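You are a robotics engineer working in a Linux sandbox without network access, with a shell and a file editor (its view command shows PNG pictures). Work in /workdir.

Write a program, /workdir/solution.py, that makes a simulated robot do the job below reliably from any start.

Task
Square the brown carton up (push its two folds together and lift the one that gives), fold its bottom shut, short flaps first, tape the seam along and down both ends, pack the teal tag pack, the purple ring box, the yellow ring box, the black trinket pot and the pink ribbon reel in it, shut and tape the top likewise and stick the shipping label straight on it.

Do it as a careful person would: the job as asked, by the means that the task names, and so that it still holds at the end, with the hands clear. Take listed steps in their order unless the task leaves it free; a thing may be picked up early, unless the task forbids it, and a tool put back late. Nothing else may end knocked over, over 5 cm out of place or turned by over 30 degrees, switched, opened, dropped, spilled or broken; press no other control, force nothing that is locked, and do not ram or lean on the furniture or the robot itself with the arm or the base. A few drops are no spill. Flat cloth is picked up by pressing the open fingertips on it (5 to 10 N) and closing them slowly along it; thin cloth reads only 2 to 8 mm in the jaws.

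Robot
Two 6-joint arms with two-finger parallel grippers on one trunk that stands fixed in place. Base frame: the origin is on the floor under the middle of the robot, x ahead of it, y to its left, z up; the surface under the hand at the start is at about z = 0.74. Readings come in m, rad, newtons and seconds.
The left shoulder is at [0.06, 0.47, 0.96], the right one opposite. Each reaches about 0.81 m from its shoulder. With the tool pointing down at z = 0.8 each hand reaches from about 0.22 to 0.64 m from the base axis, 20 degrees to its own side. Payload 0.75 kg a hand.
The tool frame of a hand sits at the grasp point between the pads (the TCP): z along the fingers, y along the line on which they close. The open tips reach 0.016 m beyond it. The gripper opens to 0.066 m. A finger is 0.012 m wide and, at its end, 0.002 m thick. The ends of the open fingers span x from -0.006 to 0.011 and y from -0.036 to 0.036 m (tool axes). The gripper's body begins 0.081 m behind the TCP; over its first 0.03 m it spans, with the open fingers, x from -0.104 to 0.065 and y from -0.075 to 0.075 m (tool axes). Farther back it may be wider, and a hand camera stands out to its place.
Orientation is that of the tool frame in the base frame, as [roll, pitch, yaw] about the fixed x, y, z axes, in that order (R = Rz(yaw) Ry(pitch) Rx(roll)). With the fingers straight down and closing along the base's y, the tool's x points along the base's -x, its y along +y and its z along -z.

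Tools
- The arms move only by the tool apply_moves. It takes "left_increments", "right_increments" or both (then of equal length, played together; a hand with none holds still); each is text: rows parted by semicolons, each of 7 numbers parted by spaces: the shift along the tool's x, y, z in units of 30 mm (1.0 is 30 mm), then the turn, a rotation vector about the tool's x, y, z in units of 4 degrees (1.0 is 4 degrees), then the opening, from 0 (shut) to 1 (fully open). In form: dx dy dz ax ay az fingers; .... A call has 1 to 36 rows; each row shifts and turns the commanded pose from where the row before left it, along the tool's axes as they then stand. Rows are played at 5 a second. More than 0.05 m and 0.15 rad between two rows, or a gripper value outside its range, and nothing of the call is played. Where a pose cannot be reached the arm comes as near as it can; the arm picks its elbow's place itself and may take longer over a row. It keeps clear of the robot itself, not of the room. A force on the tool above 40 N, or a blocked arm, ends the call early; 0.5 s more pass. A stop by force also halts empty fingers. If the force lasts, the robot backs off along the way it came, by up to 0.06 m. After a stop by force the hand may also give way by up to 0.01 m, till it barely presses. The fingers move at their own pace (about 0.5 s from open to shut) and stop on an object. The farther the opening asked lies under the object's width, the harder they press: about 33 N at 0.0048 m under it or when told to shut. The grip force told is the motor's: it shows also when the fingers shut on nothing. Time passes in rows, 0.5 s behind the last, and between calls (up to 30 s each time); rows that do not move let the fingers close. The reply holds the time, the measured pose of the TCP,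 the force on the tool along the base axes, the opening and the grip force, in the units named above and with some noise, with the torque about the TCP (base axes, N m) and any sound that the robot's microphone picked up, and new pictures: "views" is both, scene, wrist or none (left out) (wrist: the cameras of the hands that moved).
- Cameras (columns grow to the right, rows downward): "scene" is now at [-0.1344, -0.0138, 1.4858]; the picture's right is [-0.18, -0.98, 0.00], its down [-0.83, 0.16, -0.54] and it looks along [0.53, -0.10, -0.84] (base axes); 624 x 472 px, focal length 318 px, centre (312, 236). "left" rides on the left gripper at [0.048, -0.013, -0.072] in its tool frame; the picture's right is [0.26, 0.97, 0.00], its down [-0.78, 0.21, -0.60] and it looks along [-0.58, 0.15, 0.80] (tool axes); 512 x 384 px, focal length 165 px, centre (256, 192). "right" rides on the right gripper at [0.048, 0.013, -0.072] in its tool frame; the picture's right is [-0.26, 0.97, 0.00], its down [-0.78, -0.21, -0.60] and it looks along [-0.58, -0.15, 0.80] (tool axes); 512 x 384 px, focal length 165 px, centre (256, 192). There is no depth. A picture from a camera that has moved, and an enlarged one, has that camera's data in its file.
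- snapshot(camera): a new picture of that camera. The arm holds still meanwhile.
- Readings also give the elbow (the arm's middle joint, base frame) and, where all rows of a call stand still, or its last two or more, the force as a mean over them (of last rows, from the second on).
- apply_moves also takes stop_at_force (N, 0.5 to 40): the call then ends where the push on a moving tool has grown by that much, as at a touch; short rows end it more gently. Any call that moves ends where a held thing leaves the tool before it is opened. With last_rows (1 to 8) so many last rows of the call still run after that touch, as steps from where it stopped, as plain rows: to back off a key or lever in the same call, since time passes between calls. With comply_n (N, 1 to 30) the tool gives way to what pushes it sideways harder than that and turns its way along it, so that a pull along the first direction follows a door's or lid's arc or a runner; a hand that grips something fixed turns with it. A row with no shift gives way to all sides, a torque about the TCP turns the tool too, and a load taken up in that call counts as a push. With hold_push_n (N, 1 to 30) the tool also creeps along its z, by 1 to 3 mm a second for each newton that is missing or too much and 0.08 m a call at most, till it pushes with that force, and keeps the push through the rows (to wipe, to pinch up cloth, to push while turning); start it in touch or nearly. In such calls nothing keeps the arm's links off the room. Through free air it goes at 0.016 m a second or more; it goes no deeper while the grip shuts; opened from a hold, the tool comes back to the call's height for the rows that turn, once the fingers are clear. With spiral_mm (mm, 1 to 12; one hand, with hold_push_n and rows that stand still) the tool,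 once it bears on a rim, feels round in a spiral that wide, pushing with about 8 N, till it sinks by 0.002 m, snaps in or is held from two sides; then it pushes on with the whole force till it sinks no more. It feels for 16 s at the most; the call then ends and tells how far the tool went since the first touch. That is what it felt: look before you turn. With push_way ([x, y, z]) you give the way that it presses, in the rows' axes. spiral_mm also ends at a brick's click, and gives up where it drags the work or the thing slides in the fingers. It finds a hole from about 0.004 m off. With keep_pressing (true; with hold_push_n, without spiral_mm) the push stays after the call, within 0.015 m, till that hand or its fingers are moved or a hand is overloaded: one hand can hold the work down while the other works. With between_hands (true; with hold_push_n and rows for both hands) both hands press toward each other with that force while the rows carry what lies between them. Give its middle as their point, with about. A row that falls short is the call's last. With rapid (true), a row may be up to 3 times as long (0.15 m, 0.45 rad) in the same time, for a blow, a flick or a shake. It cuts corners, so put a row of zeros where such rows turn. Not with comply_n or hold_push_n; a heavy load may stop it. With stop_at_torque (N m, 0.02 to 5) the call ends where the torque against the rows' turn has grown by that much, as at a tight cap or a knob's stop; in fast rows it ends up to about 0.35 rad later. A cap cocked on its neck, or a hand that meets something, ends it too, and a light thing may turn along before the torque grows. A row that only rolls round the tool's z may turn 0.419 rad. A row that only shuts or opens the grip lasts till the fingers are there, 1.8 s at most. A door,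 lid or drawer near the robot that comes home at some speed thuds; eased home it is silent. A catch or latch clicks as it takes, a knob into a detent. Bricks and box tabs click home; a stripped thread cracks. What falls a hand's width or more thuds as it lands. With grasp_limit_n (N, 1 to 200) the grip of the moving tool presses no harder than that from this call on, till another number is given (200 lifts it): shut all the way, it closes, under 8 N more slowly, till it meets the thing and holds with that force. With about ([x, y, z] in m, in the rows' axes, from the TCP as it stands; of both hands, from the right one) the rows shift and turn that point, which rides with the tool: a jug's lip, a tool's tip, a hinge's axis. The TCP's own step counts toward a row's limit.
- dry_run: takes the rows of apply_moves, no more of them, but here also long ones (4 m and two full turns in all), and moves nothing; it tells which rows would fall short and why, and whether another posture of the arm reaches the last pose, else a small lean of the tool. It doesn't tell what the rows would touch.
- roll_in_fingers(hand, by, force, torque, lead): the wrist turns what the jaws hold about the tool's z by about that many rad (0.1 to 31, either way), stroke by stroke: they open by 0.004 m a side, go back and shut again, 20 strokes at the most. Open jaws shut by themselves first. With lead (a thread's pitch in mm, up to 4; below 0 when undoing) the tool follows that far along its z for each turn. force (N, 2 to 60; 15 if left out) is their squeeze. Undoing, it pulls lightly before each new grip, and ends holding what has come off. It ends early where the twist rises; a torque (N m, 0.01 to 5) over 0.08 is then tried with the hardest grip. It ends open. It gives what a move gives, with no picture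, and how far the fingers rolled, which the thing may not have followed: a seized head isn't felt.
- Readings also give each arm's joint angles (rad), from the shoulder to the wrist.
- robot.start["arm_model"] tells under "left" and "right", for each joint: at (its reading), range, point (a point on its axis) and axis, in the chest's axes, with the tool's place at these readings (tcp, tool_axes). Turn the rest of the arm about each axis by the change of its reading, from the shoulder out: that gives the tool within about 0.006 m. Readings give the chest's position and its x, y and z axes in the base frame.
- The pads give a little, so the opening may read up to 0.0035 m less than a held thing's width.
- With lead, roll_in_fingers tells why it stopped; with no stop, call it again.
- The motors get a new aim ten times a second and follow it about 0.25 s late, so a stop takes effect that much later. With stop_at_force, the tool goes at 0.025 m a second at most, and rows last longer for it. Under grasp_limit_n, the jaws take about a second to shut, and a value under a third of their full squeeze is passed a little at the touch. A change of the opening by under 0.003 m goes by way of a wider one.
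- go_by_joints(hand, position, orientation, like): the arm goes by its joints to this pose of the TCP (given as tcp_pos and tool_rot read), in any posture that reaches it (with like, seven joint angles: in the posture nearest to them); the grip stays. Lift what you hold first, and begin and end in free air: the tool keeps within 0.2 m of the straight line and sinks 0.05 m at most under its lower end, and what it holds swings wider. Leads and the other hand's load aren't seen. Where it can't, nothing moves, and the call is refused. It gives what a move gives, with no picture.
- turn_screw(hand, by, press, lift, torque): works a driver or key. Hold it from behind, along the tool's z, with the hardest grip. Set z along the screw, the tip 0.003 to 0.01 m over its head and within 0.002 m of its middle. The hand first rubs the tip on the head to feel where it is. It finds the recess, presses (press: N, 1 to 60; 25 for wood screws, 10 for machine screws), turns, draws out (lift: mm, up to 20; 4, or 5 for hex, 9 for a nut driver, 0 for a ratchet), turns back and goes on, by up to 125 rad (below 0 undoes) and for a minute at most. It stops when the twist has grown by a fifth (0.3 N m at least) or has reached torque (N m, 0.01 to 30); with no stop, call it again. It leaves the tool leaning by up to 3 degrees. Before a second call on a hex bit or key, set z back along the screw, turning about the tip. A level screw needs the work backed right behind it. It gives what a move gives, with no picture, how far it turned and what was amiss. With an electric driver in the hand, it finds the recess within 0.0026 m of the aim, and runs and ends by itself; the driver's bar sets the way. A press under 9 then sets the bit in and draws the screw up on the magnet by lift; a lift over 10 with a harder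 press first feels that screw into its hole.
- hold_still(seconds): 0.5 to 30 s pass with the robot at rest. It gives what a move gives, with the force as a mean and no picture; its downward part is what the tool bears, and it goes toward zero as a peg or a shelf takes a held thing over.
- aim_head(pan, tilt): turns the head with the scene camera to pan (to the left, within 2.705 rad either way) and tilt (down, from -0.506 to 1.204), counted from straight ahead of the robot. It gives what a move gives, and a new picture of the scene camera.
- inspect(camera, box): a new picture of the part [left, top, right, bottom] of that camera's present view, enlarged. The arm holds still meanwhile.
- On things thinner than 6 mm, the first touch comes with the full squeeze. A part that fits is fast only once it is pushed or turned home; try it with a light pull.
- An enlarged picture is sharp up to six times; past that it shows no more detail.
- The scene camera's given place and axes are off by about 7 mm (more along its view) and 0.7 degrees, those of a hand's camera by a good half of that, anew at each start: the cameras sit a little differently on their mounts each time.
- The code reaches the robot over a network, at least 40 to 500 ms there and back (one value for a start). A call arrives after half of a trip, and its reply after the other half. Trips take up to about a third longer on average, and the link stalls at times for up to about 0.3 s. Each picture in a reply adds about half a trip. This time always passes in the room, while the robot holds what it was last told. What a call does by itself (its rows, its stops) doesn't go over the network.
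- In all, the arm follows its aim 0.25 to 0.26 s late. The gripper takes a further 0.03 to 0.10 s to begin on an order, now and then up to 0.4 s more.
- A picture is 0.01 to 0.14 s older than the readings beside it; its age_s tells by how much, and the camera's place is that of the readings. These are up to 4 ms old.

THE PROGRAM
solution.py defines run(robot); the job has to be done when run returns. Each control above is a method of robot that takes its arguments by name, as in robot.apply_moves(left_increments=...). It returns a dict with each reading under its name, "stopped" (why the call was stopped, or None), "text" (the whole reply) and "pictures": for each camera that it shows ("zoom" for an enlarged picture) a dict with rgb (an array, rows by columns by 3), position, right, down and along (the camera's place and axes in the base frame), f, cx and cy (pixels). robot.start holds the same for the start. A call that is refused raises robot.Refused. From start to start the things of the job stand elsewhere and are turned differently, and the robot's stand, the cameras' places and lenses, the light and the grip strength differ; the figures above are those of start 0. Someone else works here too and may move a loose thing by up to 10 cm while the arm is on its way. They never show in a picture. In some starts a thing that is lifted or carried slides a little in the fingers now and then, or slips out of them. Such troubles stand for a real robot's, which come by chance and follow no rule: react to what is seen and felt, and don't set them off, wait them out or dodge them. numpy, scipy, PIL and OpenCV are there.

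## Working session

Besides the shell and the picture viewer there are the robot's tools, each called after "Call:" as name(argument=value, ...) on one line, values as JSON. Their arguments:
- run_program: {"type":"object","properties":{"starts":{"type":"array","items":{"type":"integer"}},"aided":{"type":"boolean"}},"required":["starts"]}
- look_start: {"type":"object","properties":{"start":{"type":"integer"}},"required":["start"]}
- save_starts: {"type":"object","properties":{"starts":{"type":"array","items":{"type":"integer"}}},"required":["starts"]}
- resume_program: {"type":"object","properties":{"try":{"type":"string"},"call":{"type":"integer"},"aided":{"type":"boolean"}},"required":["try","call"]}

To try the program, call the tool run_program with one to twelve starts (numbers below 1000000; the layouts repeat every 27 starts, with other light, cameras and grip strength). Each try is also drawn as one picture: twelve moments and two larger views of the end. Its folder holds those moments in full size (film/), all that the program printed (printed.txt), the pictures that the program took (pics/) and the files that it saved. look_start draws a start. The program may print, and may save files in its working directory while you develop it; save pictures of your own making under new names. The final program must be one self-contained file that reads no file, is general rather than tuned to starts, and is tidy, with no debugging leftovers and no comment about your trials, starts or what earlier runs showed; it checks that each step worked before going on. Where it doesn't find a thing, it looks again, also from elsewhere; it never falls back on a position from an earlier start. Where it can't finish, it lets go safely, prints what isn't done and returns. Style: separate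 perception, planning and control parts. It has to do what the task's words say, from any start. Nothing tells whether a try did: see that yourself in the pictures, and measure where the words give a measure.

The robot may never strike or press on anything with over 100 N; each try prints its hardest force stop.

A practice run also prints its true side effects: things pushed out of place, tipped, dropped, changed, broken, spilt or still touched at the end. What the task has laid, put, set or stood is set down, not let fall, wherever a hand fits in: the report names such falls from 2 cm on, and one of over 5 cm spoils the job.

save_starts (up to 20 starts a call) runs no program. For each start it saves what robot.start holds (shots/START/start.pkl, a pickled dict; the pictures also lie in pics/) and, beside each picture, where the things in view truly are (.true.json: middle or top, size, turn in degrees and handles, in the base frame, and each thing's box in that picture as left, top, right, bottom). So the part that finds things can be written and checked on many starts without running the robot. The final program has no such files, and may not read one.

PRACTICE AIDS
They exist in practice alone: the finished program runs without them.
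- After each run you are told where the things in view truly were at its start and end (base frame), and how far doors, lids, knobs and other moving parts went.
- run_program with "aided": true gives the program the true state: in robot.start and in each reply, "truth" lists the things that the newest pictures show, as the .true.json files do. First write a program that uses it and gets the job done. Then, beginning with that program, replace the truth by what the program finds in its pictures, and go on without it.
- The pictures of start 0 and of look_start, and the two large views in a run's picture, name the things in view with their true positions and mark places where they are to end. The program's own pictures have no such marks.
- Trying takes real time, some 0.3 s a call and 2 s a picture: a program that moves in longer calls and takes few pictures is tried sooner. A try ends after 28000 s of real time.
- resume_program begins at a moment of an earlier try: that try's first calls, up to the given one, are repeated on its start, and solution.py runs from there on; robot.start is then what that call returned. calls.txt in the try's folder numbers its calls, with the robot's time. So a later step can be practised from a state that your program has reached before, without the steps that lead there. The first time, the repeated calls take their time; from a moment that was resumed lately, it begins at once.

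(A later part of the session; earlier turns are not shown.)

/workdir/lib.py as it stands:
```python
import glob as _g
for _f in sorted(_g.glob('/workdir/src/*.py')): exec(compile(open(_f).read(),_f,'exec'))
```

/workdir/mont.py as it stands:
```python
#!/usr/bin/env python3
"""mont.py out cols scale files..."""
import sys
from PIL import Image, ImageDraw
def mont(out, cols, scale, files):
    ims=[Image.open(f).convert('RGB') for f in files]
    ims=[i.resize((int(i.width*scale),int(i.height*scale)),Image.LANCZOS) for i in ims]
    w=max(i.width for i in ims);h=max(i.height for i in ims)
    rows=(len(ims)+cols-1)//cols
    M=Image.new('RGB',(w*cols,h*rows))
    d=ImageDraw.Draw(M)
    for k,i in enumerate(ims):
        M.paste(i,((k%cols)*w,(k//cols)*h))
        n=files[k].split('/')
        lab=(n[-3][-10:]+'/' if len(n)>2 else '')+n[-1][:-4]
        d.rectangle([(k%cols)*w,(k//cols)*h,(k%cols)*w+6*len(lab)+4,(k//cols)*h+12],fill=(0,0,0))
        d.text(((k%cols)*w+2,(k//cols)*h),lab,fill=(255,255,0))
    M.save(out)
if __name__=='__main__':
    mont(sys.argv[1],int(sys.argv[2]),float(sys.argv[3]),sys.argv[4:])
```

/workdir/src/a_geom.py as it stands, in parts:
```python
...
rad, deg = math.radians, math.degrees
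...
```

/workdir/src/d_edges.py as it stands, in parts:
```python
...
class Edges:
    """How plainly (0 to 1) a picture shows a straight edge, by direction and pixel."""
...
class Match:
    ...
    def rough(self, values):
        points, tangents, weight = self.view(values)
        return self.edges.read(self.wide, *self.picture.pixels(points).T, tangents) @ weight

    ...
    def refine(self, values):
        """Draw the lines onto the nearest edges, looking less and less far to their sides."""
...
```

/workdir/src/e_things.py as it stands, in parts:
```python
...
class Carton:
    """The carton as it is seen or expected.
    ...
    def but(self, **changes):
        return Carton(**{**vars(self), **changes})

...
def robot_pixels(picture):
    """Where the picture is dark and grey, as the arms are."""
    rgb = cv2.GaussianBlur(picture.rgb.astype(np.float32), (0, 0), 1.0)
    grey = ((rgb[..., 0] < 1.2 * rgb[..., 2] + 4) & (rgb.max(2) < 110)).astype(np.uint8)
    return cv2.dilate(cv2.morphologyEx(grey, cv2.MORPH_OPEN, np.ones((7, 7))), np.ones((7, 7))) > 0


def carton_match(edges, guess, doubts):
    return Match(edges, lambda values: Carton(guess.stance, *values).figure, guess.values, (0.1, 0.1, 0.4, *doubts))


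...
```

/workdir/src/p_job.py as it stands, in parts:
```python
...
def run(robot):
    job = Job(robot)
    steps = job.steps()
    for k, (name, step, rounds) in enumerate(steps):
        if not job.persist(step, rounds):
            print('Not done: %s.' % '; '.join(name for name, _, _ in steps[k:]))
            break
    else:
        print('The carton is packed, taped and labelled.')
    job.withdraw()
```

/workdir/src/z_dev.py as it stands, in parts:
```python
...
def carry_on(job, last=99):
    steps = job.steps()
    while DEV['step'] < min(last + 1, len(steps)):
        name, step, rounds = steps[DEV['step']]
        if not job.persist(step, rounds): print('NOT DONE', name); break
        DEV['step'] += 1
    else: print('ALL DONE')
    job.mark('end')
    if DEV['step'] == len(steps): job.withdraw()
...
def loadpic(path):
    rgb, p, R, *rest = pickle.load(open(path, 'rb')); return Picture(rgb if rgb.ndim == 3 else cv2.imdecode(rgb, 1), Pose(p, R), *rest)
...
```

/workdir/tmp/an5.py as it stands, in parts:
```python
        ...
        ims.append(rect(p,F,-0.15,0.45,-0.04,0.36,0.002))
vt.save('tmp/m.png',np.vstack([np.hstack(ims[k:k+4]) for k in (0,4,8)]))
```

Call:
run_program(starts=[7,0,1,10], aided=true)

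```text
start 7: the program ran to its end; ended at 457 s after 242 calls; force stops 0; side effects: none; picture: runs/067_start7/film.png
truly, at the start (base frame, m): brown carton middle [0.419, -0.052, 0.742], turned -85.0 degrees; teal tag pack middle [0.54, 0.212, 0.76], turned -90.0 degrees; brown carton inside top [0.379, -0.055, 0.818], turned -85.0 degrees; purple ring box middle [0.369, 0.262, 0.768], turned -90.0 degrees; yellow ring box middle [0.369, 0.162, 0.768], turned -90.0 degrees; black trinket pot middle [0.456, 0.262, 0.771], turned -90.0 degrees; pink ribbon reel middle [0.456, 0.162, 0.761], turned -90.0 degrees; shipping label middle [0.66, 0.194, 0.815], turned -89.0 degrees; brown carton left bottom flap middle [0.336, -0.023, 0.748], turned to 0.0 degrees (shut 90.0, open 0.0); brown carton front bottom flap middle [0.335, -0.058, 0.742], turned to 0.0 degrees (shut 90.0, open 0.0); black work board middle [0.454, 0.212, 0.744], turned -90.0 degrees; brown carton left wall middle [0.416, -0.017, 0.748], turned to 2.0 degrees (shut 90.0, open 0.0); brown carton back bottom flap middle [0.347, -0.208, 0.751], turned to 0.0 degrees (shut 90.0, open 0.0); brown carton back wall middle [0.431, -0.201, 0.751], turned to 178.0 degrees (shut 90.0, open 0.0); brown carton left top flap middle [0.496, -0.01, 0.748], turned to 0.0 degrees (shut 90.0, open 0.0); brown carton front top flap middle [0.502, -0.045, 0.742], turned to 0.0 degrees (shut 90.0, open 0.0)
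truly, at the end (base frame, m): brown carton middle [0.445, -0.061, 0.742], turned -88.0 degrees; teal tag pack middle [0.54, 0.212, 0.76], turned -90.0 degrees; brown carton inside top [0.405, -0.063, 0.818], turned -88.0 degrees; purple ring box middle [0.369, 0.262, 0.768], turned -90.0 degrees; yellow ring box middle [0.369, 0.162, 0.768], turned -90.0 degrees; black trinket pot middle [0.456, 0.262, 0.771], turned -90.0 degrees; pink ribbon reel middle [0.456, 0.162, 0.761], turned -90.0 degrees; shipping label middle [0.66, 0.194, 0.815], turned -89.0 degrees; brown carton left wall middle [0.444, -0.026, 0.748], turned to 2.0 degrees (shut 90.0, open 0.0); brown carton left bottom flap middle [0.367, -0.028, 0.763], turned to -22.3 degrees (shut 90.0, open 0.0); brown carton left top flap middle [0.523, -0.024, 0.748], turned to 0.0 degrees (shut 90.0, open 0.0); brown carton back bottom flap middle [0.366, -0.214, 0.751], turned to 0.0 degrees (shut 90.0, open 0.0); brown carton front top flap middle [0.528, -0.059, 0.742], turned to 0.1 degrees (shut 90.0, open 0.0); brown carton front bottom flap middle [0.361, -0.064, 0.742], turned to 0.0 degrees (shut 90.0, open 0.0); brown carton back wall middle [0.449, -0.211, 0.751], turned to 178.0 degrees (shut 90.0, open 0.0); brown carton back top flap middle [0.533, -0.208, 0.751], turned to 0.0 degrees (shut 90.0, open 0.0)
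truly, parts that move: brown carton left bottom flap turns from 90 (shut) to 0 (open) degrees: 0 at the start, -39.8 to 0 on the way, -22.3 at the end; brown carton front bottom flap turns from 90 (shut) to 0 (open) degrees: 0 at the start, 0 to 0.1 on the way, 0 at the end; brown carton left wall turns from 90 (shut) to 0 (open) degrees: 2 at the start, 2 to 2 on the way, 2 at the end; brown carton back bottom flap turns from 90 (shut) to 0 (open) degrees: 0 at the start, 0 to 0 on the way, 0 at the end; brown carton back wall turns from 90 (shut) to 0 (open) degrees: 178 at the start, 178 to 178 on the way, 178 at the end; brown carton left top flap turns from 90 (shut) to 0 (open) degrees: 0 at the start, 0 to 0 on the way, 0 at the end; brown carton front top flap turns from 90 (shut) to 0 (open) degrees: 0 at the start, 0 to 0.1 on the way, 0.1 at the end; brown carton back top flap turns from 90 (shut) to 0 (open) degrees: 0 at the start, 0 to 0 on the way, 0 at the end
48] -0 q0.55 c0.41 err [ 1. -1.]
  pink [0.63  0.037 0.748] 0 q0.15 c0.41 err [ 174. -125.]
  pink [ 0.628 -0.073  0.748] 0 q0.12 c0.16 err [ 172. -235.]
  shipping [0.662 0.191 0.74 ] 0 q0.67 c0.59 err [ 2. -3.]
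  shipping [0.641 0.041 0.74 ] 3 q0.33 c0.27 err [ -19. -153.]
  shipping [0.641 0.047 0.74 ] -5 q0.31 c0.26 err [ -19. -147.]
  tape [ 0.568 -0.409  0.74 ] -2 q0.56 c0.39 err [-4.  1.]
== step 2 call 37 t 33 
  SEE lying 0.417 -0.053 -86 sh3 fl [0 0 0 2] q0.58 | err [-2. -1. -0.] 
  touch {'left': np.float64(1.1), 'right': np.float64(-0.5)} {'left': 28, 'right': 15}
calibration 2153 [221 187 194 155 206 197 221 156  66 123  65 133 141  42  46] 0.0008 0.7
== step 2 call 47 t 73 
  SEE lying 0.442 -0.062 -89 sh2 fl [0 0 0 8] q0.56 | err [-2. -1. -0.] lw=2 bw=178
== step 2 call 60 t 103 
  SEE lying 0.442 -0.060 -90 sh3 fl [0 0 0 2] q0.56 | err [-2.  1. -0.] lw=2 lbf=-18 bw=178
== step 2 call 73 t 129 
  SEE lying 0.443 -0.060 -89 sh3 fl [0 0 0 6] q0.58 | err [-1.  1. -0.] lw=2 lbf=-19 bw=178
== step 2 call 86 t 154 
  SEE lying 0.443 -0.060 -89 sh3 fl [0 0 0 5] q0.57 | err [-1.  1. -0.] lw=2 lbf=-19 bw=178
== step 2 call 99 t 180 
  SEE lying 0.442 -0.060 -89 sh3 fl [0 0 0 4] q0.57 | err [-2.  1. -0.] lw=2 lbf=-20 bw=178
== step 2 call 112 t 206 
  SEE lying 0.443 -0.060 -89 sh3 fl [0 0 0 2] q0.57 | err [-1.  1. -0.] lw=2 lbf=-20 bw=178
== step 2 call 125 t 232 
  SEE lying 0.442 -0.061 -89 sh3 fl [0 0 0 3] q0.58 | err [-2.  0. -0.] lw=2 lbf=-20 bw=178
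== step 2 call 138 t 257 
  SEE lying 0.443 -0.061 -89 sh3 fl [0 0 0 4] q0.57 | err [-1.  0. -0.] lw=2 lbf=-21 bw=178
== step 2 call 151 t 282 
  SEE lying 0.443 -0.061 -89 sh3 fl [0 0 0 1] q0.58 | err [-1.  0. -0.] lw=2 lbf=-21 bw=178
== step 2 call 164 t 306 
  SEE lying 0.443 -0.061 -89 sh3 fl [0 0 0 3] q0.57 | err [-1.  0. -0.] lw=2 lbf=-22 bw=178
== step 2 call 177 t 332 
  SEE lying 0.443 -0.061 -89 sh3 fl [ 0  0  0 -1] q0.57 | err [-2.  0. -0.] lw=2 lbf=-22 bw=178
== step 2 call 190 t 356 
  SEE lying 0.443 -0.061 -89 sh3 fl [0 0 0 2] q0.56 | err [-1.  0. -0.] lw=2 lbf=-22 bw=178
== step 2 call 203 t 382 
  SEE lying 0.443 -0.061 -89 sh3 fl [0 0 0 0] q0.56 | err [-2.  0. -0.] lw=2 lbf=-22 bw=178
== step 2 call 216 t 407 
  SEE lying 0.443 -0.061 -89 sh3 fl [ 0  0  0 -1] q0.57 | err [-2.  0. -0.] lw=2 lbf=-22 bw=178
== step 2 call 229 t 432 
  SEE lying 0.443 -0.061 -89 sh3 fl [ 0  0  0 -1] q0.57 | err [-2.  0. -0.] lw=2 lbf=-22 bw=178
NOT DONE square the carton up
== step 2 call 242 t 457 end

start 0: the program ran to its end; ended at 407 s after 241 calls; force stops 0; side effects: none; picture: runs/067_start0/film.png
truly, at the start (base frame, m): brown carton middle [0.386, -0.152, 0.742], turned -96.0 degrees; teal tag pack middle [0.49, 0.112, 0.76], turned -90.0 degrees; brown carton inside top [0.346, -0.148, 0.818], turned -96.0 degrees; purple ring box middle [0.319, 0.162, 0.768], turned -90.0 degrees; yellow ring box middle [0.319, 0.062, 0.768], turned -90.0 degrees; black trinket pot middle [0.406, 0.162, 0.771], turned -90.0 degrees; pink ribbon reel middle [0.406, 0.062, 0.761], turned -90.0 degrees; shipping label middle [0.627, 0.111, 0.815], turned -84.0 degrees; black work board middle [0.404, 0.112, 0.744], turned -90.0 degrees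; brown carton left wall middle [0.389, -0.117, 0.748], turned to 2.0 degrees (shut 90.0, open 0.0); brown carton back wall middle [0.37, -0.301, 0.751], turned to 178.0 degrees (shut 90.0, open 0.0); brown carton front bottom flap middle [0.302, -0.143, 0.742], turned to 0.0 degrees (shut 90.0, open 0.0); brown carton left bottom flap middle [0.31, -0.109, 0.748], turned to 0.0 degrees (shut 90.0, open 0.0); brown carton back bottom flap middle [0.286, -0.292, 0.751], turned to 0.0 degrees (shut 90.0, open 0.0); brown carton front top flap middle [0.469, -0.161, 0.742], turned to 0.0 degrees (shut 90.0, open 0.0); brown carton left top flap middle [0.469, -0.126, 0.748], turned to 0.0 degrees (shut 90.0, open 0.0)
truly, at the end (base frame, m): brown carton middle [0.441, -0.137, 0.742], turned -88.0 degrees; teal tag pack middle [0.49, 0.112, 0.76], turned -90.0 degrees; brown carton inside top [0.402, -0.139, 0.818], turned -88.0 degrees; purple ring box middle [0.319, 0.162, 0.768], turned -90.0 degrees; yellow ring box middle [0.319, 0.062, 0.768], turned -90.0 degrees; black trinket pot middle [0.406, 0.162, 0.771], turned -90.0 degrees; pink ribbon reel middle [0.406, 0.062, 0.761], turned -90.0 degrees; shipping label middle [0.627, 0.111, 0.815], turned -84.0 degrees; brown carton left wall middle [0.44, -0.102, 0.748], turned to 2.0 degrees (shut 90.0, open 0.0); brown carton left bottom flap middle [0.363, -0.105, 0.763], turned to -22.4 degrees (shut 90.0, open 0.0); brown carton left top flap middle [0.52, -0.099, 0.748], turned to 0.0 degrees (shut 90.0, open 0.0); brown carton back bottom flap middle [0.364, -0.29, 0.751], turned to 0.0 degrees (shut 90.0, open 0.0); brown carton front top flap middle [0.525, -0.134, 0.742], turned to 0.1 degrees (shut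 90.0, open 0.0); brown carton front bottom flap middle [0.358, -0.141, 0.742], turned to 0.0 degrees (shut 90.0, open 0.0); brown carton back wall middle [0.448, -0.287, 0.751], turned to 178.0 degrees (shut 90.0, open 0.0); black work board middle [0.404, 0.112, 0.744], turned -90.0 degrees
truly, parts that move: brown carton left wall turns from 90 (shut) to 0 (open) degrees: 2 at the start, 2 to 2 on the way, 2 at the end; brown carton back wall turns from 90 (shut) to 0 (open) degrees: 178 at the start, 178 to 178 on the way, 178 at the end; brown carton front bottom flap turns from 90 (shut) to 0 (open) degrees: 0 at the start, 0 to 0.2 on the way, 0 at the end; brown carton left bottom flap turns from 90 (shut) to 0 (open) degrees: 0 at the start, -39.4 to 0.3 on the way, -22.4 at the end; brown carton back bottom flap turns from 90 (shut) to 0 (open) degrees: 0 at the start, 0 to 0 on the way, 0 at the end; brown carton front top flap turns from 90 (shut) to 0 (open) degrees: 0 at the start, 0 to 0.1 on the way, 0.1 at the end; brown carton left top flap turns from 90 (shut) to 0 (open) degrees: 0 at the start, 0 to 0 on the way, 0 at the end; brown carton back top flap turns from 90 (shut) to 0 (open) degrees: 0 at the start, 0 to 0 on the way, 0 at the end
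[0.409 0.061 0.748] -0 q0.60 c0.36 err [ 3. -1.]
  pink [0.643 0.116 0.748] -0 q0.25 c0.29 err [237.  54.]
  shipping [ 0.612 -0.065  0.74 ] 1 q0.45 c0.45 err [ -15. -176.]
  shipping [0.632 0.11  0.74 ] 6 q0.60 c0.39 err [ 5. -1.]
  shipping [ 0.612 -0.065  0.74 ] 1 q0.44 c0.35 err [ -15. -176.]
  tape [ 0.541 -0.538  0.74 ] -0 q0.55 c0.43 err [ 6. -2.]
  tape [ 0.425 -0.532  0.74 ] 3 q0.14 c0.13 err [-109.    2.]
== step 2 call 37 t 27 
  SEE lying 0.388 -0.153 -97 sh4 fl [ 0  0  0 12] q0.59 | err [ 2. -1. -0.] bw=178
  touch {'left': np.float64(1.6), 'right': np.float64(1.9)} {'left': 36, 'right': 15}
calibration 1941 [168 153 104 158 214 172 160 161  66 137  83 157 116  44  48] 0.0007 0.8
== step 2 call 45 t 57 
  SEE lying 0.441 -0.136 -89 sh5 fl [ 0  0  0 13] q0.53 | err [ 2.  1. -0.] lw=2 bw=178
== step 2 call 59 t 91 
  SEE lying 0.441 -0.138 -88 sh4 fl [0 0 0 3] q0.58 | err [ 1. -1. -0.] lw=2 bw=178
== step 2 call 72 t 114 
  SEE lying 0.441 -0.138 -88 sh4 fl [0 0 0 3] q0.57 | err [ 1. -1. -0.] lw=2 bw=178
== step 2 call 85 t 136 
  SEE lying 0.441 -0.137 -88 sh4 fl [0 0 0 4] q0.56 | err [ 1. -0. -0.] lw=2 bw=178
== step 2 call 98 t 159 
  SEE lying 0.441 -0.137 -89 sh4 fl [0 0 0 3] q0.54 | err [ 1.  0. -0.] lw=2 lbf=-18 bw=178
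== step 2 call 111 t 182 
  SEE lying 0.441 -0.136 -89 sh4 fl [ 0  0  0 -1] q0.55 | err [ 1.  1. -0.] lw=2 lbf=-19 bw=178
== step 2 call 124 t 206 
  SEE lying 0.442 -0.137 -89 sh4 fl [0 0 0 3] q0.54 | err [ 2.  0. -0.] lw=2 lbf=-20 bw=178
== step 2 call 137 t 228 
  SEE lying 0.442 -0.137 -89 sh4 fl [0 0 0 1] q0.54 | err [ 2.  0. -0.] lw=2 lbf=-20 bw=178
== step 2 call 150 t 250 
  SEE lying 0.442 -0.137 -89 sh4 fl [0 0 0 1] q0.54 | err [ 1.  0. -0.] lw=2 lbf=-21 bw=178
== step 2 call 163 t 273 
  SEE lying 0.442 -0.137 -89 sh4 fl [0 0 0 2] q0.54 | err [ 1.  0. -0.] lw=2 lbf=-21 bw=178
== step 2 call 176 t 296 
  SEE lying 0.442 -0.137 -88 sh4 fl [0 0 0 2] q0.55 | err [ 1.  0. -0.] lw=2 lbf=-21 bw=178
== step 2 call 189 t 318 
  SEE lying 0.442 -0.136 -89 sh4 fl [0 0 0 3] q0.55 | err [ 1.  1. -0.] lw=2 lbf=-22 bw=178
== step 2 call 202 t 341 
  SEE lying 0.442 -0.137 -89 sh4 fl [0 0 0 1] q0.56 | err [ 1.  0. -0.] lw=2 lbf=-22 bw=178
== step 2 call 215 t 363 
  SEE lying 0.442 -0.136 -89 sh4 fl [0 0 0 2] q0.55 | err [ 1.  1. -0.] lw=2 lbf=-22 bw=178
== step 2 call 228 t 385 
  SEE lying 0.442 -0.136 -89 sh4 fl [0 0 0 1] q0.55 | err [ 1.  1. -0.] lw=2 lbf=-22 bw=178
NOT DONE square the carton up
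== step 2 call 241 t 407 end

start 1: the program ran to its end; ended at 393 s after 232 calls; force stops 0; side effects: none; picture: runs/067_start1/film.png
truly, at the start (base frame, m): brown carton middle [0.441, -0.111, 0.742], turned -62.0 degrees; teal tag pack middle [0.533, 0.158, 0.76], turned -90.0 degrees; brown carton inside top [0.406, -0.13, 0.818], turned -62.0 degrees; purple ring box middle [0.362, 0.207, 0.768], turned -90.0 degrees; yellow ring box middle [0.362, 0.107, 0.768], turned -90.0 degrees; black trinket pot middle [0.449, 0.208, 0.771], turned -90.0 degrees; pink ribbon reel middle [0.449, 0.108, 0.761], turned -90.0 degrees; shipping label middle [0.657, 0.11, 0.815], turned -68.0 degrees; brown carton left bottom flap middle [0.354, -0.118, 0.748], turned to 0.0 degrees (shut 90.0, open 0.0); brown carton front bottom flap middle [0.367, -0.151, 0.742], turned to 0.0 degrees (shut 90.0, open 0.0); brown carton left wall middle [0.424, -0.08, 0.748], turned to 2.0 degrees (shut 90.0, open 0.0); brown carton left top flap middle [0.495, -0.043, 0.748], turned to 0.0 degrees (shut 90.0, open 0.0); black work board middle [0.447, 0.158, 0.744], turned -90.0 degrees; brown carton front top flap middle [0.515, -0.072, 0.742], turned to 0.0 degrees (shut 90.0, open 0.0); brown carton back bottom flap middle [0.437, -0.283, 0.751], turned to 0.0 degrees (shut 90.0, open 0.0); brown carton back wall middle [0.511, -0.244, 0.751], turned to 178.0 degrees (shut 90.0, open 0.0)
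truly, at the end (base frame, m): brown carton middle [0.443, -0.094, 0.742], turned -82.0 degrees; teal tag pack middle [0.533, 0.158, 0.76], turned -90.0 degrees; brown carton inside top [0.403, -0.099, 0.818], turned -82.0 degrees; purple ring box middle [0.362, 0.207, 0.768], turned -90.0 degrees; yellow ring box middle [0.362, 0.107, 0.768], turned -90.0 degrees; black trinket pot middle [0.449, 0.208, 0.771], turned -90.0 degrees; pink ribbon reel middle [0.449, 0.108, 0.761], turned -90.0 degrees; shipping label middle [0.657, 0.11, 0.815], turned -68.0 degrees; brown carton left wall middle [0.438, -0.059, 0.748], turned to 2.0 degrees (shut 90.0, open 0.0); brown carton left top flap middle [0.517, -0.048, 0.748], turned to 0.0 degrees (shut 90.0, open 0.0); brown carton left bottom flap middle [0.359, -0.07, 0.748], turned to -0.3 degrees (shut 90.0, open 0.0); brown carton back bottom flap middle [0.38, -0.254, 0.751], turned to 0.0 degrees (shut 90.0, open 0.0); brown carton front top flap middle [0.526, -0.082, 0.742], turned to 0.1 degrees (shut 90.0, open 0.0); brown carton front bottom flap middle [0.36, -0.105, 0.742], turned to 0.0 degrees (shut 90.0, open 0.0); brown carton back wall middle [0.463, -0.242, 0.751], turned to 178.0 degrees (shut 90.0, open 0.0); black work board middle [0.447, 0.158, 0.744], turned -90.0 degrees
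truly, parts that move: brown carton left bottom flap turns from 90 (shut) to 0 (open) degrees: 0 at the start, -0.5 to 0.3 on the way, -0.3 at the end; brown carton front bottom flap turns from 90 (shut) to 0 (open) degrees: 0 at the start, 0 to 0.1 on the way, 0 at the end; brown carton left wall turns from 90 (shut) to 0 (open) degrees: 2 at the start, 2 to 2 on the way, 2 at the end; brown carton left top flap turns from 90 (shut) to 0 (open) degrees: 0 at the start, 0 to 0 on the way, 0 at the end; brown carton front top flap turns from 90 (shut) to 0 (open) degrees: 0 at the start, 0 to 0.1 on the way, 0.1 at the end; brown carton back bottom flap turns from 90 (shut) to 0 (open) degrees: 0 at the start, 0 to 0 on the way, 0 at the end; brown carton back wall turns from 90 (shut) to 0 (open) degrees: 178 at the start, 178 to 178 on the way, 178 at the end; brown carton back top flap turns from 90 (shut) to 0 (open) degrees: 0 at the start, 0 to 0 on the way, 0 at the end
 0.781 -0.014  0.74 ] -2 q0.29 c0.21 err [ 124. -124.]
  shipping [0.741 0.045 0.74 ] 23 q0.33 c0.21 err [ 84. -65.]
  tape [ 0.582 -0.427  0.74 ] -2 q0.54 c0.39 err [12.  3.]
== step 2 call 37 t 28 
  SEE lying 0.445 -0.108 -62 sh3 fl [0 0 0 0] q0.59 | err [ 4.  3. -0.] 
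  touch {'left': np.float64(0.1), 'right': np.float64(-0.3)} {'left': 28, 'right': 15}
calibration 886 [139  78 111  53  78  63 122  43  21  60  15  51  31  21] 0.0007 1.3
== step 2 call 47 t 63 
  SEE lying 0.448 -0.090 -77 sh3 fl [ 0  0  0 10] q0.54 | err [ 5.  6. -0.] lw=2 bw=178
  touch {'left': np.float64(0.9), 'right': np.float64(0.2)} {'left': 28, 'right': 15}
calibration 886 [139  78 111  53  78  63 122  43  21  60  15  51  31  21] 0.0007 1.3
== step 2 call 55 t 75 
  SEE lying 0.447 -0.087 -80 sh3 fl [ 0  0  0 10] q0.53 | err [ 5.  6. -0.] lw=2 bw=178
  touch {'left': np.float64(0.2), 'right': np.float64(0.5)} {'left': 28, 'right': 15}
calibration 886 [139  78 111  53  78  63 122  43  21  60  15  51  31  21] 0.0007 1.3
== step 2 call 63 t 87 
  SEE lying 0.447 -0.088 -82 sh3 fl [ 0  0  0 10] q0.54 | err [ 5.  5. -0.] lw=2 bw=178
== step 2 call 76 t 115 
  SEE lying 0.447 -0.089 -82 sh3 fl [0 0 0 5] q0.58 | err [ 5.  4. -0.] lw=2 bw=178
== step 2 call 89 t 139 
  SEE lying 0.447 -0.089 -82 sh3 fl [0 0 0 4] q0.57 | err [ 5.  4. -0.] lw=2 bw=178
== step 2 call 102 t 162 
  SEE lying 0.447 -0.089 -82 sh3 fl [0 0 0 5] q0.57 | err [ 5.  4. -0.] lw=2 bw=178
== step 2 call 115 t 186 
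  SEE lying 0.447 -0.089 -82 sh3 fl [0 0 0 5] q0.58 | err [ 5.  4. -0.] lw=2 bw=178
== step 2 call 128 t 210 
  SEE lying 0.447 -0.088 -83 sh3 fl [0 0 0 8] q0.57 | err [ 5.  5. -0.] lw=2 bw=178
== step 2 call 141 t 233 
  SEE lying 0.447 -0.089 -82 sh3 fl [0 0 0 4] q0.58 | err [ 5.  4. -0.] lw=2 bw=178
== step 2 call 154 t 257 
  SEE lying 0.447 -0.089 -82 sh3 fl [0 0 0 4] q0.58 | err [ 5.  4. -0.] lw=2 bw=178
== step 2 call 167 t 279 
  SEE lying 0.447 -0.089 -82 sh3 fl [0 0 0 7] q0.57 | err [ 4.  4. -0.] lw=2 bw=178
== step 2 call 180 t 302 
  SEE lying 0.447 -0.090 -82 sh3 fl [0 0 0 2] q0.59 | err [ 4.  3. -0.] lw=2 bw=178
== step 2 call 193 t 325 
  SEE lying 0.447 -0.089 -82 sh3 fl [0 0 0 3] q0.58 | err [ 4.  4. -0.] lw=2 bw=178
== step 2 call 206 t 348 
  SEE lying 0.447 -0.089 -82 sh3 fl [0 0 0 4] q0.57 | err [ 4.  4. -0.] lw=2 bw=178
== step 2 call 219 t 371 
  SEE lying 0.447 -0.090 -82 sh3 fl [0 0 0 3] q0.58 | err [ 4.  3. -0.] lw=2 bw=178
NOT DONE square the carton up
== step 2 call 232 t 393 end

start 10: the program ran to its end; ended at 483 s after 243 calls; force stops 0; side effects: none; picture: runs/067_start10/film.png
truly, at the start (base frame, m): brown carton middle [0.37, -0.15, 0.742], turned -64.0 degrees; teal tag pack middle [0.326, 0.082, 0.76], turned 176.0 degrees; brown carton inside top [0.334, -0.168, 0.818], turned -64.0 degrees; purple ring box middle [0.388, 0.249, 0.768], turned 176.0 degrees; yellow ring box middle [0.288, 0.256, 0.768], turned 176.0 degrees; black trinket pot middle [0.381, 0.162, 0.771], turned 176.0 degrees; pink ribbon reel middle [0.282, 0.169, 0.761], turned 176.0 degrees; shipping label middle [0.57, 0.075, 0.815], turned -117.0 degrees; brown carton left bottom flap middle [0.282, -0.154, 0.748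], turned to 0.0 degrees (shut 90.0, open 0.0); black work board middle [0.332, 0.168, 0.744], turned 176.0 degrees; brown carton left wall middle [0.354, -0.119, 0.748], turned to 2.0 degrees (shut 90.0, open 0.0); brown carton front bottom flap middle [0.294, -0.187, 0.742], turned to 0.0 degrees (shut 90.0, open 0.0); brown carton left top flap middle [0.426, -0.084, 0.748], turned to 0.0 degrees (shut 90.0, open 0.0); brown carton front top flap middle [0.445, -0.113, 0.742], turned to 0.0 degrees (shut 90.0, open 0.0); brown carton back bottom flap middle [0.36, -0.322, 0.751], turned to 0.0 degrees (shut 90.0, open 0.0); brown carton back wall middle [0.436, -0.285, 0.751], turned to 178.0 degrees (shut 90.0, open 0.0)
truly, at the end (base frame, m): brown carton middle [0.443, -0.114, 0.742], turned -85.0 degrees; teal tag pack middle [0.326, 0.082, 0.76], turned 176.0 degrees; brown carton inside top [0.403, -0.117, 0.818], turned -85.0 degrees; purple ring box middle [0.388, 0.249, 0.768], turned 176.0 degrees; yellow ring box middle [0.288, 0.256, 0.768], turned 176.0 degrees; black trinket pot middle [0.381, 0.162, 0.771], turned 176.0 degrees; pink ribbon reel middle [0.282, 0.169, 0.761], turned 176.0 degrees; shipping label middle [0.57, 0.075, 0.815], turned -117.0 degrees; brown carton left wall middle [0.44, -0.079, 0.748], turned to 2.0 degrees (shut 90.0, open 0.0); brown carton left bottom flap middle [0.363, -0.085, 0.763], turned to -22.7 degrees (shut 90.0, open 0.0); brown carton left top flap middle [0.52, -0.072, 0.748], turned to 0.0 degrees (shut 90.0, open 0.0); brown carton back bottom flap middle [0.372, -0.27, 0.751], turned to 0.0 degrees (shut 90.0, open 0.0); brown carton front top flap middle [0.526, -0.106, 0.742], turned to 0.1 degrees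 (shut 90.0, open 0.0); brown carton front bottom flap middle [0.359, -0.121, 0.742], turned to 0.0 degrees (shut 90.0, open 0.0); brown carton back wall middle [0.456, -0.263, 0.751], turned to 178.0 degrees (shut 90.0, open 0.0); label feeder middle [0.593, 0.063, 0.777], turned -117.0 degrees
truly, parts that move: brown carton left bottom flap turns from 90 (shut) to 0 (open) degrees: 0 at the start, -39.5 to 0 on the way, -22.7 at the end; brown carton left wall turns from 90 (shut) to 0 (open) degrees: 2 at the start, 2 to 2 on the way, 2 at the end; brown carton front bottom flap turns from 90 (shut) to 0 (open) degrees: 0 at the start, 0 to 0.1 on the way, 0 at the end; brown carton left top flap turns from 90 (shut) to 0 (open) degrees: 0 at the start, 0 to 0 on the way, 0 at the end; brown carton front top flap turns from 90 (shut) to 0 (open) degrees: 0 at the start, 0 to 0.1 on the way, 0.1 at the end; brown carton back bottom flap turns from 90 (shut) to 0 (open) degrees: 0 at the start, 0 to 0 on the way, 0 at the end; brown carton back wall turns from 90 (shut) to 0 (open) degrees: 178 at the start, 178 to 178 on the way, 178 at the end; brown carton back top flap turns from 90 (shut) to 0 (open) degrees: 0 at the start, 0 to 0 on the way, 0 at the end
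.161 0.748] -0 q0.50 c0.56 err [ 3. -1.]
  pink [0.285 0.168 0.748] -0 q0.60 c0.31 err [ 3. -1.]
  pink [0.584 0.094 0.748] -0 q0.22 c0.17 err [302. -75.]
  pink [ 0.633 -0.064  0.748] -0 q0.16 c0.17 err [ 351. -233.]
  shipping [0.574 0.072 0.74 ] -27 q0.66 c0.31 err [ 4. -3.]
  tape [ 0.461 -0.587  0.74 ] -1 q0.56 c0.38 err [-0. -1.]
  tape [ 0.353 -0.585  0.74 ] -3 q0.14 c0.12 err [-108.    1.]
== step 2 call 37 t 36 
  SEE lying 0.370 -0.151 -64 sh3 fl [0 0 0 1] q0.60 | err [-0. -1. -0.] bw=178
  touch {'left': np.float64(0.8), 'right': np.float64(1.0)} {'left': 28, 'right': 15}
calibration 1086 [ 64 103  37 104  48 143  86  97   2 125  11 163  73   9  21] 0.0007 2.1
== step 2 call 47 t 80 
  SEE lying 0.443 -0.113 -87 sh4 fl [ 0  0  0 11] q0.55 | err [ 1.  0. -0.] lw=2 bw=178
== step 2 call 61 t 118 
  SEE lying 0.443 -0.113 -86 sh4 fl [0 0 0 1] q0.56 | err [ 1. -0. -0.] lw=2 lbf=-18 bw=178
== step 2 call 74 t 144 
  SEE lying 0.443 -0.113 -86 sh4 fl [0 0 0 4] q0.57 | err [ 1. -0. -0.] lw=2 lbf=-19 bw=178
== step 2 call 87 t 170 
  SEE lying 0.443 -0.113 -86 sh4 fl [0 0 0 4] q0.58 | err [ 1.  0. -0.] lw=2 lbf=-20 bw=178
== step 2 call 100 t 197 
  SEE lying 0.443 -0.113 -86 sh4 fl [0 0 0 4] q0.57 | err [ 1. -0. -0.] lw=2 lbf=-20 bw=178
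== step 2 call 113 t 224 
  SEE lying 0.443 -0.113 -86 sh4 fl [0 0 0 3] q0.58 | err [ 1. -0. -0.] lw=2 lbf=-21 bw=178
== step 2 call 126 t 250 
  SEE lying 0.443 -0.113 -86 sh4 fl [0 0 0 3] q0.58 | err [ 0. -0. -0.] lw=2 lbf=-21 bw=178
== step 2 call 139 t 275 
  SEE lying 0.443 -0.113 -86 sh4 fl [0 0 0 3] q0.58 | err [ 0. -0. -0.] lw=2 lbf=-22 bw=178
== step 2 call 152 t 302 
  SEE lying 0.443 -0.113 -86 sh4 fl [0 0 0 3] q0.58 | err [ 0. -0. -0.] lw=2 lbf=-22 bw=178
== step 2 call 165 t 327 
  SEE lying 0.443 -0.113 -86 sh4 fl [0 0 0 3] q0.57 | err [ 0. -0. -0.] lw=2 lbf=-22 bw=178
== step 2 call 178 t 352 
  SEE lying 0.443 -0.114 -86 sh4 fl [0 0 0 3] q0.58 | err [ 0. -1. -0.] lw=2 lbf=-22 bw=178
== step 2 call 191 t 378 
  SEE lying 0.443 -0.113 -86 sh4 fl [0 0 0 2] q0.58 | err [ 0. -0. -0.] lw=2 lbf=-22 bw=178
== step 2 call 204 t 404 
  SEE lying 0.443 -0.114 -86 sh4 fl [0 0 0 2] q0.57 | err [ 0. -1. -0.] lw=2 lbf=-22 bw=178
== step 2 call 217 t 430 
  SEE lying 0.443 -0.114 -86 sh4 fl [0 0 0 2] q0.58 | err [ 0. -1. -0.] lw=2 lbf=-22 bw=178
== step 2 call 230 t 457 
  SEE lying 0.444 -0.114 -86 sh4 fl [0 0 0 2] q0.58 | err [ 1.  0. -0.] lw=2 lbf=-23 bw=178
NOT DONE square the carton up
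== step 2 call 243 t 483 end
```

```bash
cd /workdir; cat >> src/z_dev.py <<'E'
import builtins, os
def print(*a, **k):
    text = ' '.join(map(str, a)).replace('np.float64', '')
    if os.path.exists('/workdir/lib.py') and os.getcwd() == '/workdir': return builtins.print(text)
    with open('log.txt', 'a') as f: f.write(text + '\n')
    if text.startswith(('NOT DONE', 'ALL DONE', 'Not done')): builtins.print(text)
E
ls runs/067_start7 | tr '\n' ' ' | cut -c1-900; python3 mont.py tmp/m.jpg 3 0.85 runs/067_start7/v0048* runs/067_start7/v0061* runs/067_start7/v0230* runs/067_start1/v0064* runs/067_start1/v0077* runs/067_start10/v0062*
```

```text
calls.txt ck_0000.pkl ck_0029.pkl ck_0037.pkl ck_0047.pkl ck_0060.pkl ck_0073.pkl ck_0086.pkl ck_0099.pkl ck_0112.pkl ck_0125.pkl ck_0138.pkl ck_0151.pkl ck_0164.pkl ck_0177.pkl ck_0190.pkl ck_0203.pkl ck_0216.pkl ck_0229.pkl ck_0242end.pkl film film.png p0038.pic p0039.pic p0040.pic p0042.pic p0048.pic p0051.pic p0061.pic p0064.pic p0074.pic p0077.pic p0087.pic p0090.pic p0100.pic p0103.pic p0113.pic p0116.pic p0126.pic p0129.pic p0139.pic p0142.pic p0152.pic p0155.pic p0165.pic p0168.pic p0178.pic p0181.pic p0191.pic p0194.pic p0204.pic p0207.pic p0217.pic p0220.pic p0230.pic p0233.pic pics printed.txt solution.py v0030_1.jpg v0031_2.jpg v0032_3.jpg v0033_4.jpg v0034_5.jpg v0034_6.jpg v0034_7.jpg v0035_8.jpg v0036_10.jpg v0036_11.jpg v0036_9.jpg v0037_12.jpg v0038_13.jpg v0039_14.jpg v0039_15.jpg v0040_16.jpg v0042_17.jpg v0048_18.jpg v0051_19.jpg v0061_20.jpg v0064_21.jpg v0074_22.jpg
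```

View /workdir/tmp/m.jpg

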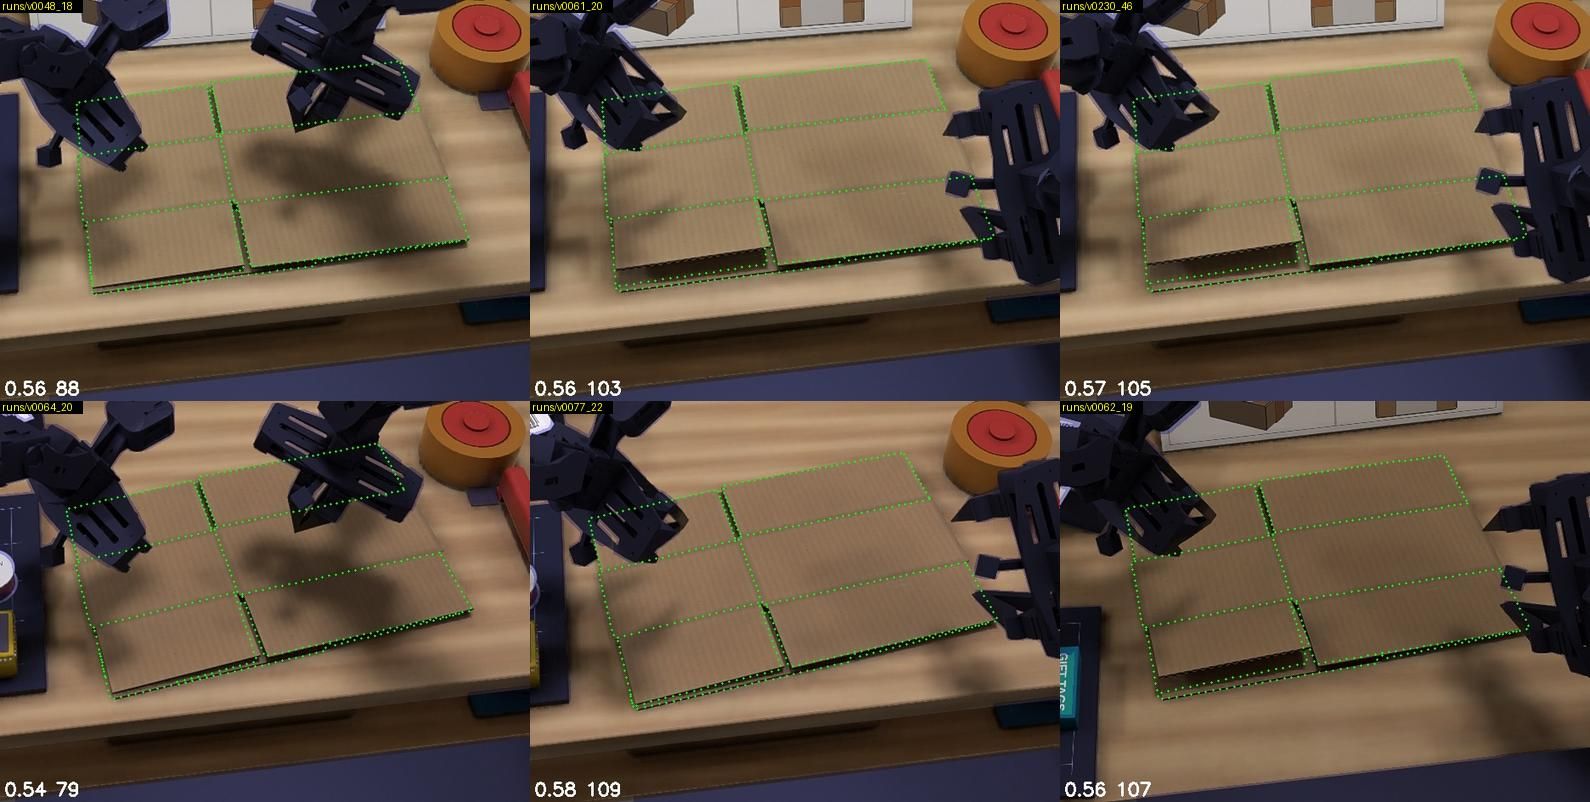

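```bash
cd /workdir; cat > tmp/g1.py <<'E'
import sys; sys.path.insert(0,'/workdir')
from lib import *
DEV['pics']=False
for f,c in (('runs/067_start7/p0061.pic',Carton('lying',.442,-.060,rad(-90),3,far=-20)),('runs/067_start1/p0077.pic',Carton('lying',.447,-.089,rad(-82),3,far=-20))):
    p=loadpic(f); e=Edges(p,robot_pixels(p)); m=carton_match(e,c,(15,.1,.1,.1,15))
    for far in range(-36,12,3):
        v=np.array(c.but(far=far).values); r=m.refine(v); print(far,round(m.rough(v),1),r[0][3].round(1),r[0][7].round(1),round(r[1],1))
cv2.imwrite('tmp/m.png',np.vstack([loadpic('runs/067_start7/p0061.pic').rgb[230:380,50:400,::-1],cv2.cvtColor((255*Edges(loadpic('runs/067_start7/p0061.pic')).sharp.max(0)).astype(np.uint8),cv2.COLOR_GRAY2BGR)[230:380,50:400]]).repeat(3,0).repeat(3,1))
E
python3 tmp/g1.py | paste - - 
```

```text
-36 132.8 3.1 -40.2 95.5	-33 131.7 2.9 -31.1 92.7
-30 130.8 3.2 -15.7 111.1	-27 130.9 3.1 -15.7 110.8
-24 131.8 3.1 -15.7 110.6	-21 134.3 3.1 -15.7 110.3
-18 145.6 3.1 -15.7 110.0	-15 151.2 3.1 -15.7 110.4
-12 148.1 3.1 -15.7 110.3	-9 143.1 3.1 -15.7 110.2
-6 145.9 3.1 -0.7 107.9	-3 149.6 3.1 -0.7 107.8
0 152.2 3.0 -0.7 108.3	3 153.0 3.1 4.0 102.5
6 146.3 3.0 7.4 102.3	9 140.2 3.0 7.3 102.2
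-36 147.0 3.5 -36.9 94.2	-33 146.0 3.5 -25.3 91.4
-30 144.5 3.4 -22.3 91.1	-27 144.4 3.4 -22.3 91.0
-24 143.6 3.5 -22.3 91.4	-21 143.8 3.4 -22.5 90.8
-18 145.4 3.4 -22.3 91.0	-15 148.8 3.4 -22.3 90.5
-12 151.9 3.4 -20.8 88.6	-9 153.3 3.2 3.8 112.0
-6 157.8 3.2 4.3 109.9	-3 164.9 3.2 4.4 109.8
0 172.3 3.2 4.4 109.1	3 173.9 3.2 4.8 108.6
6 164.1 3.2 4.5 109.4	9 156.6 3.2 4.5 109.1
```

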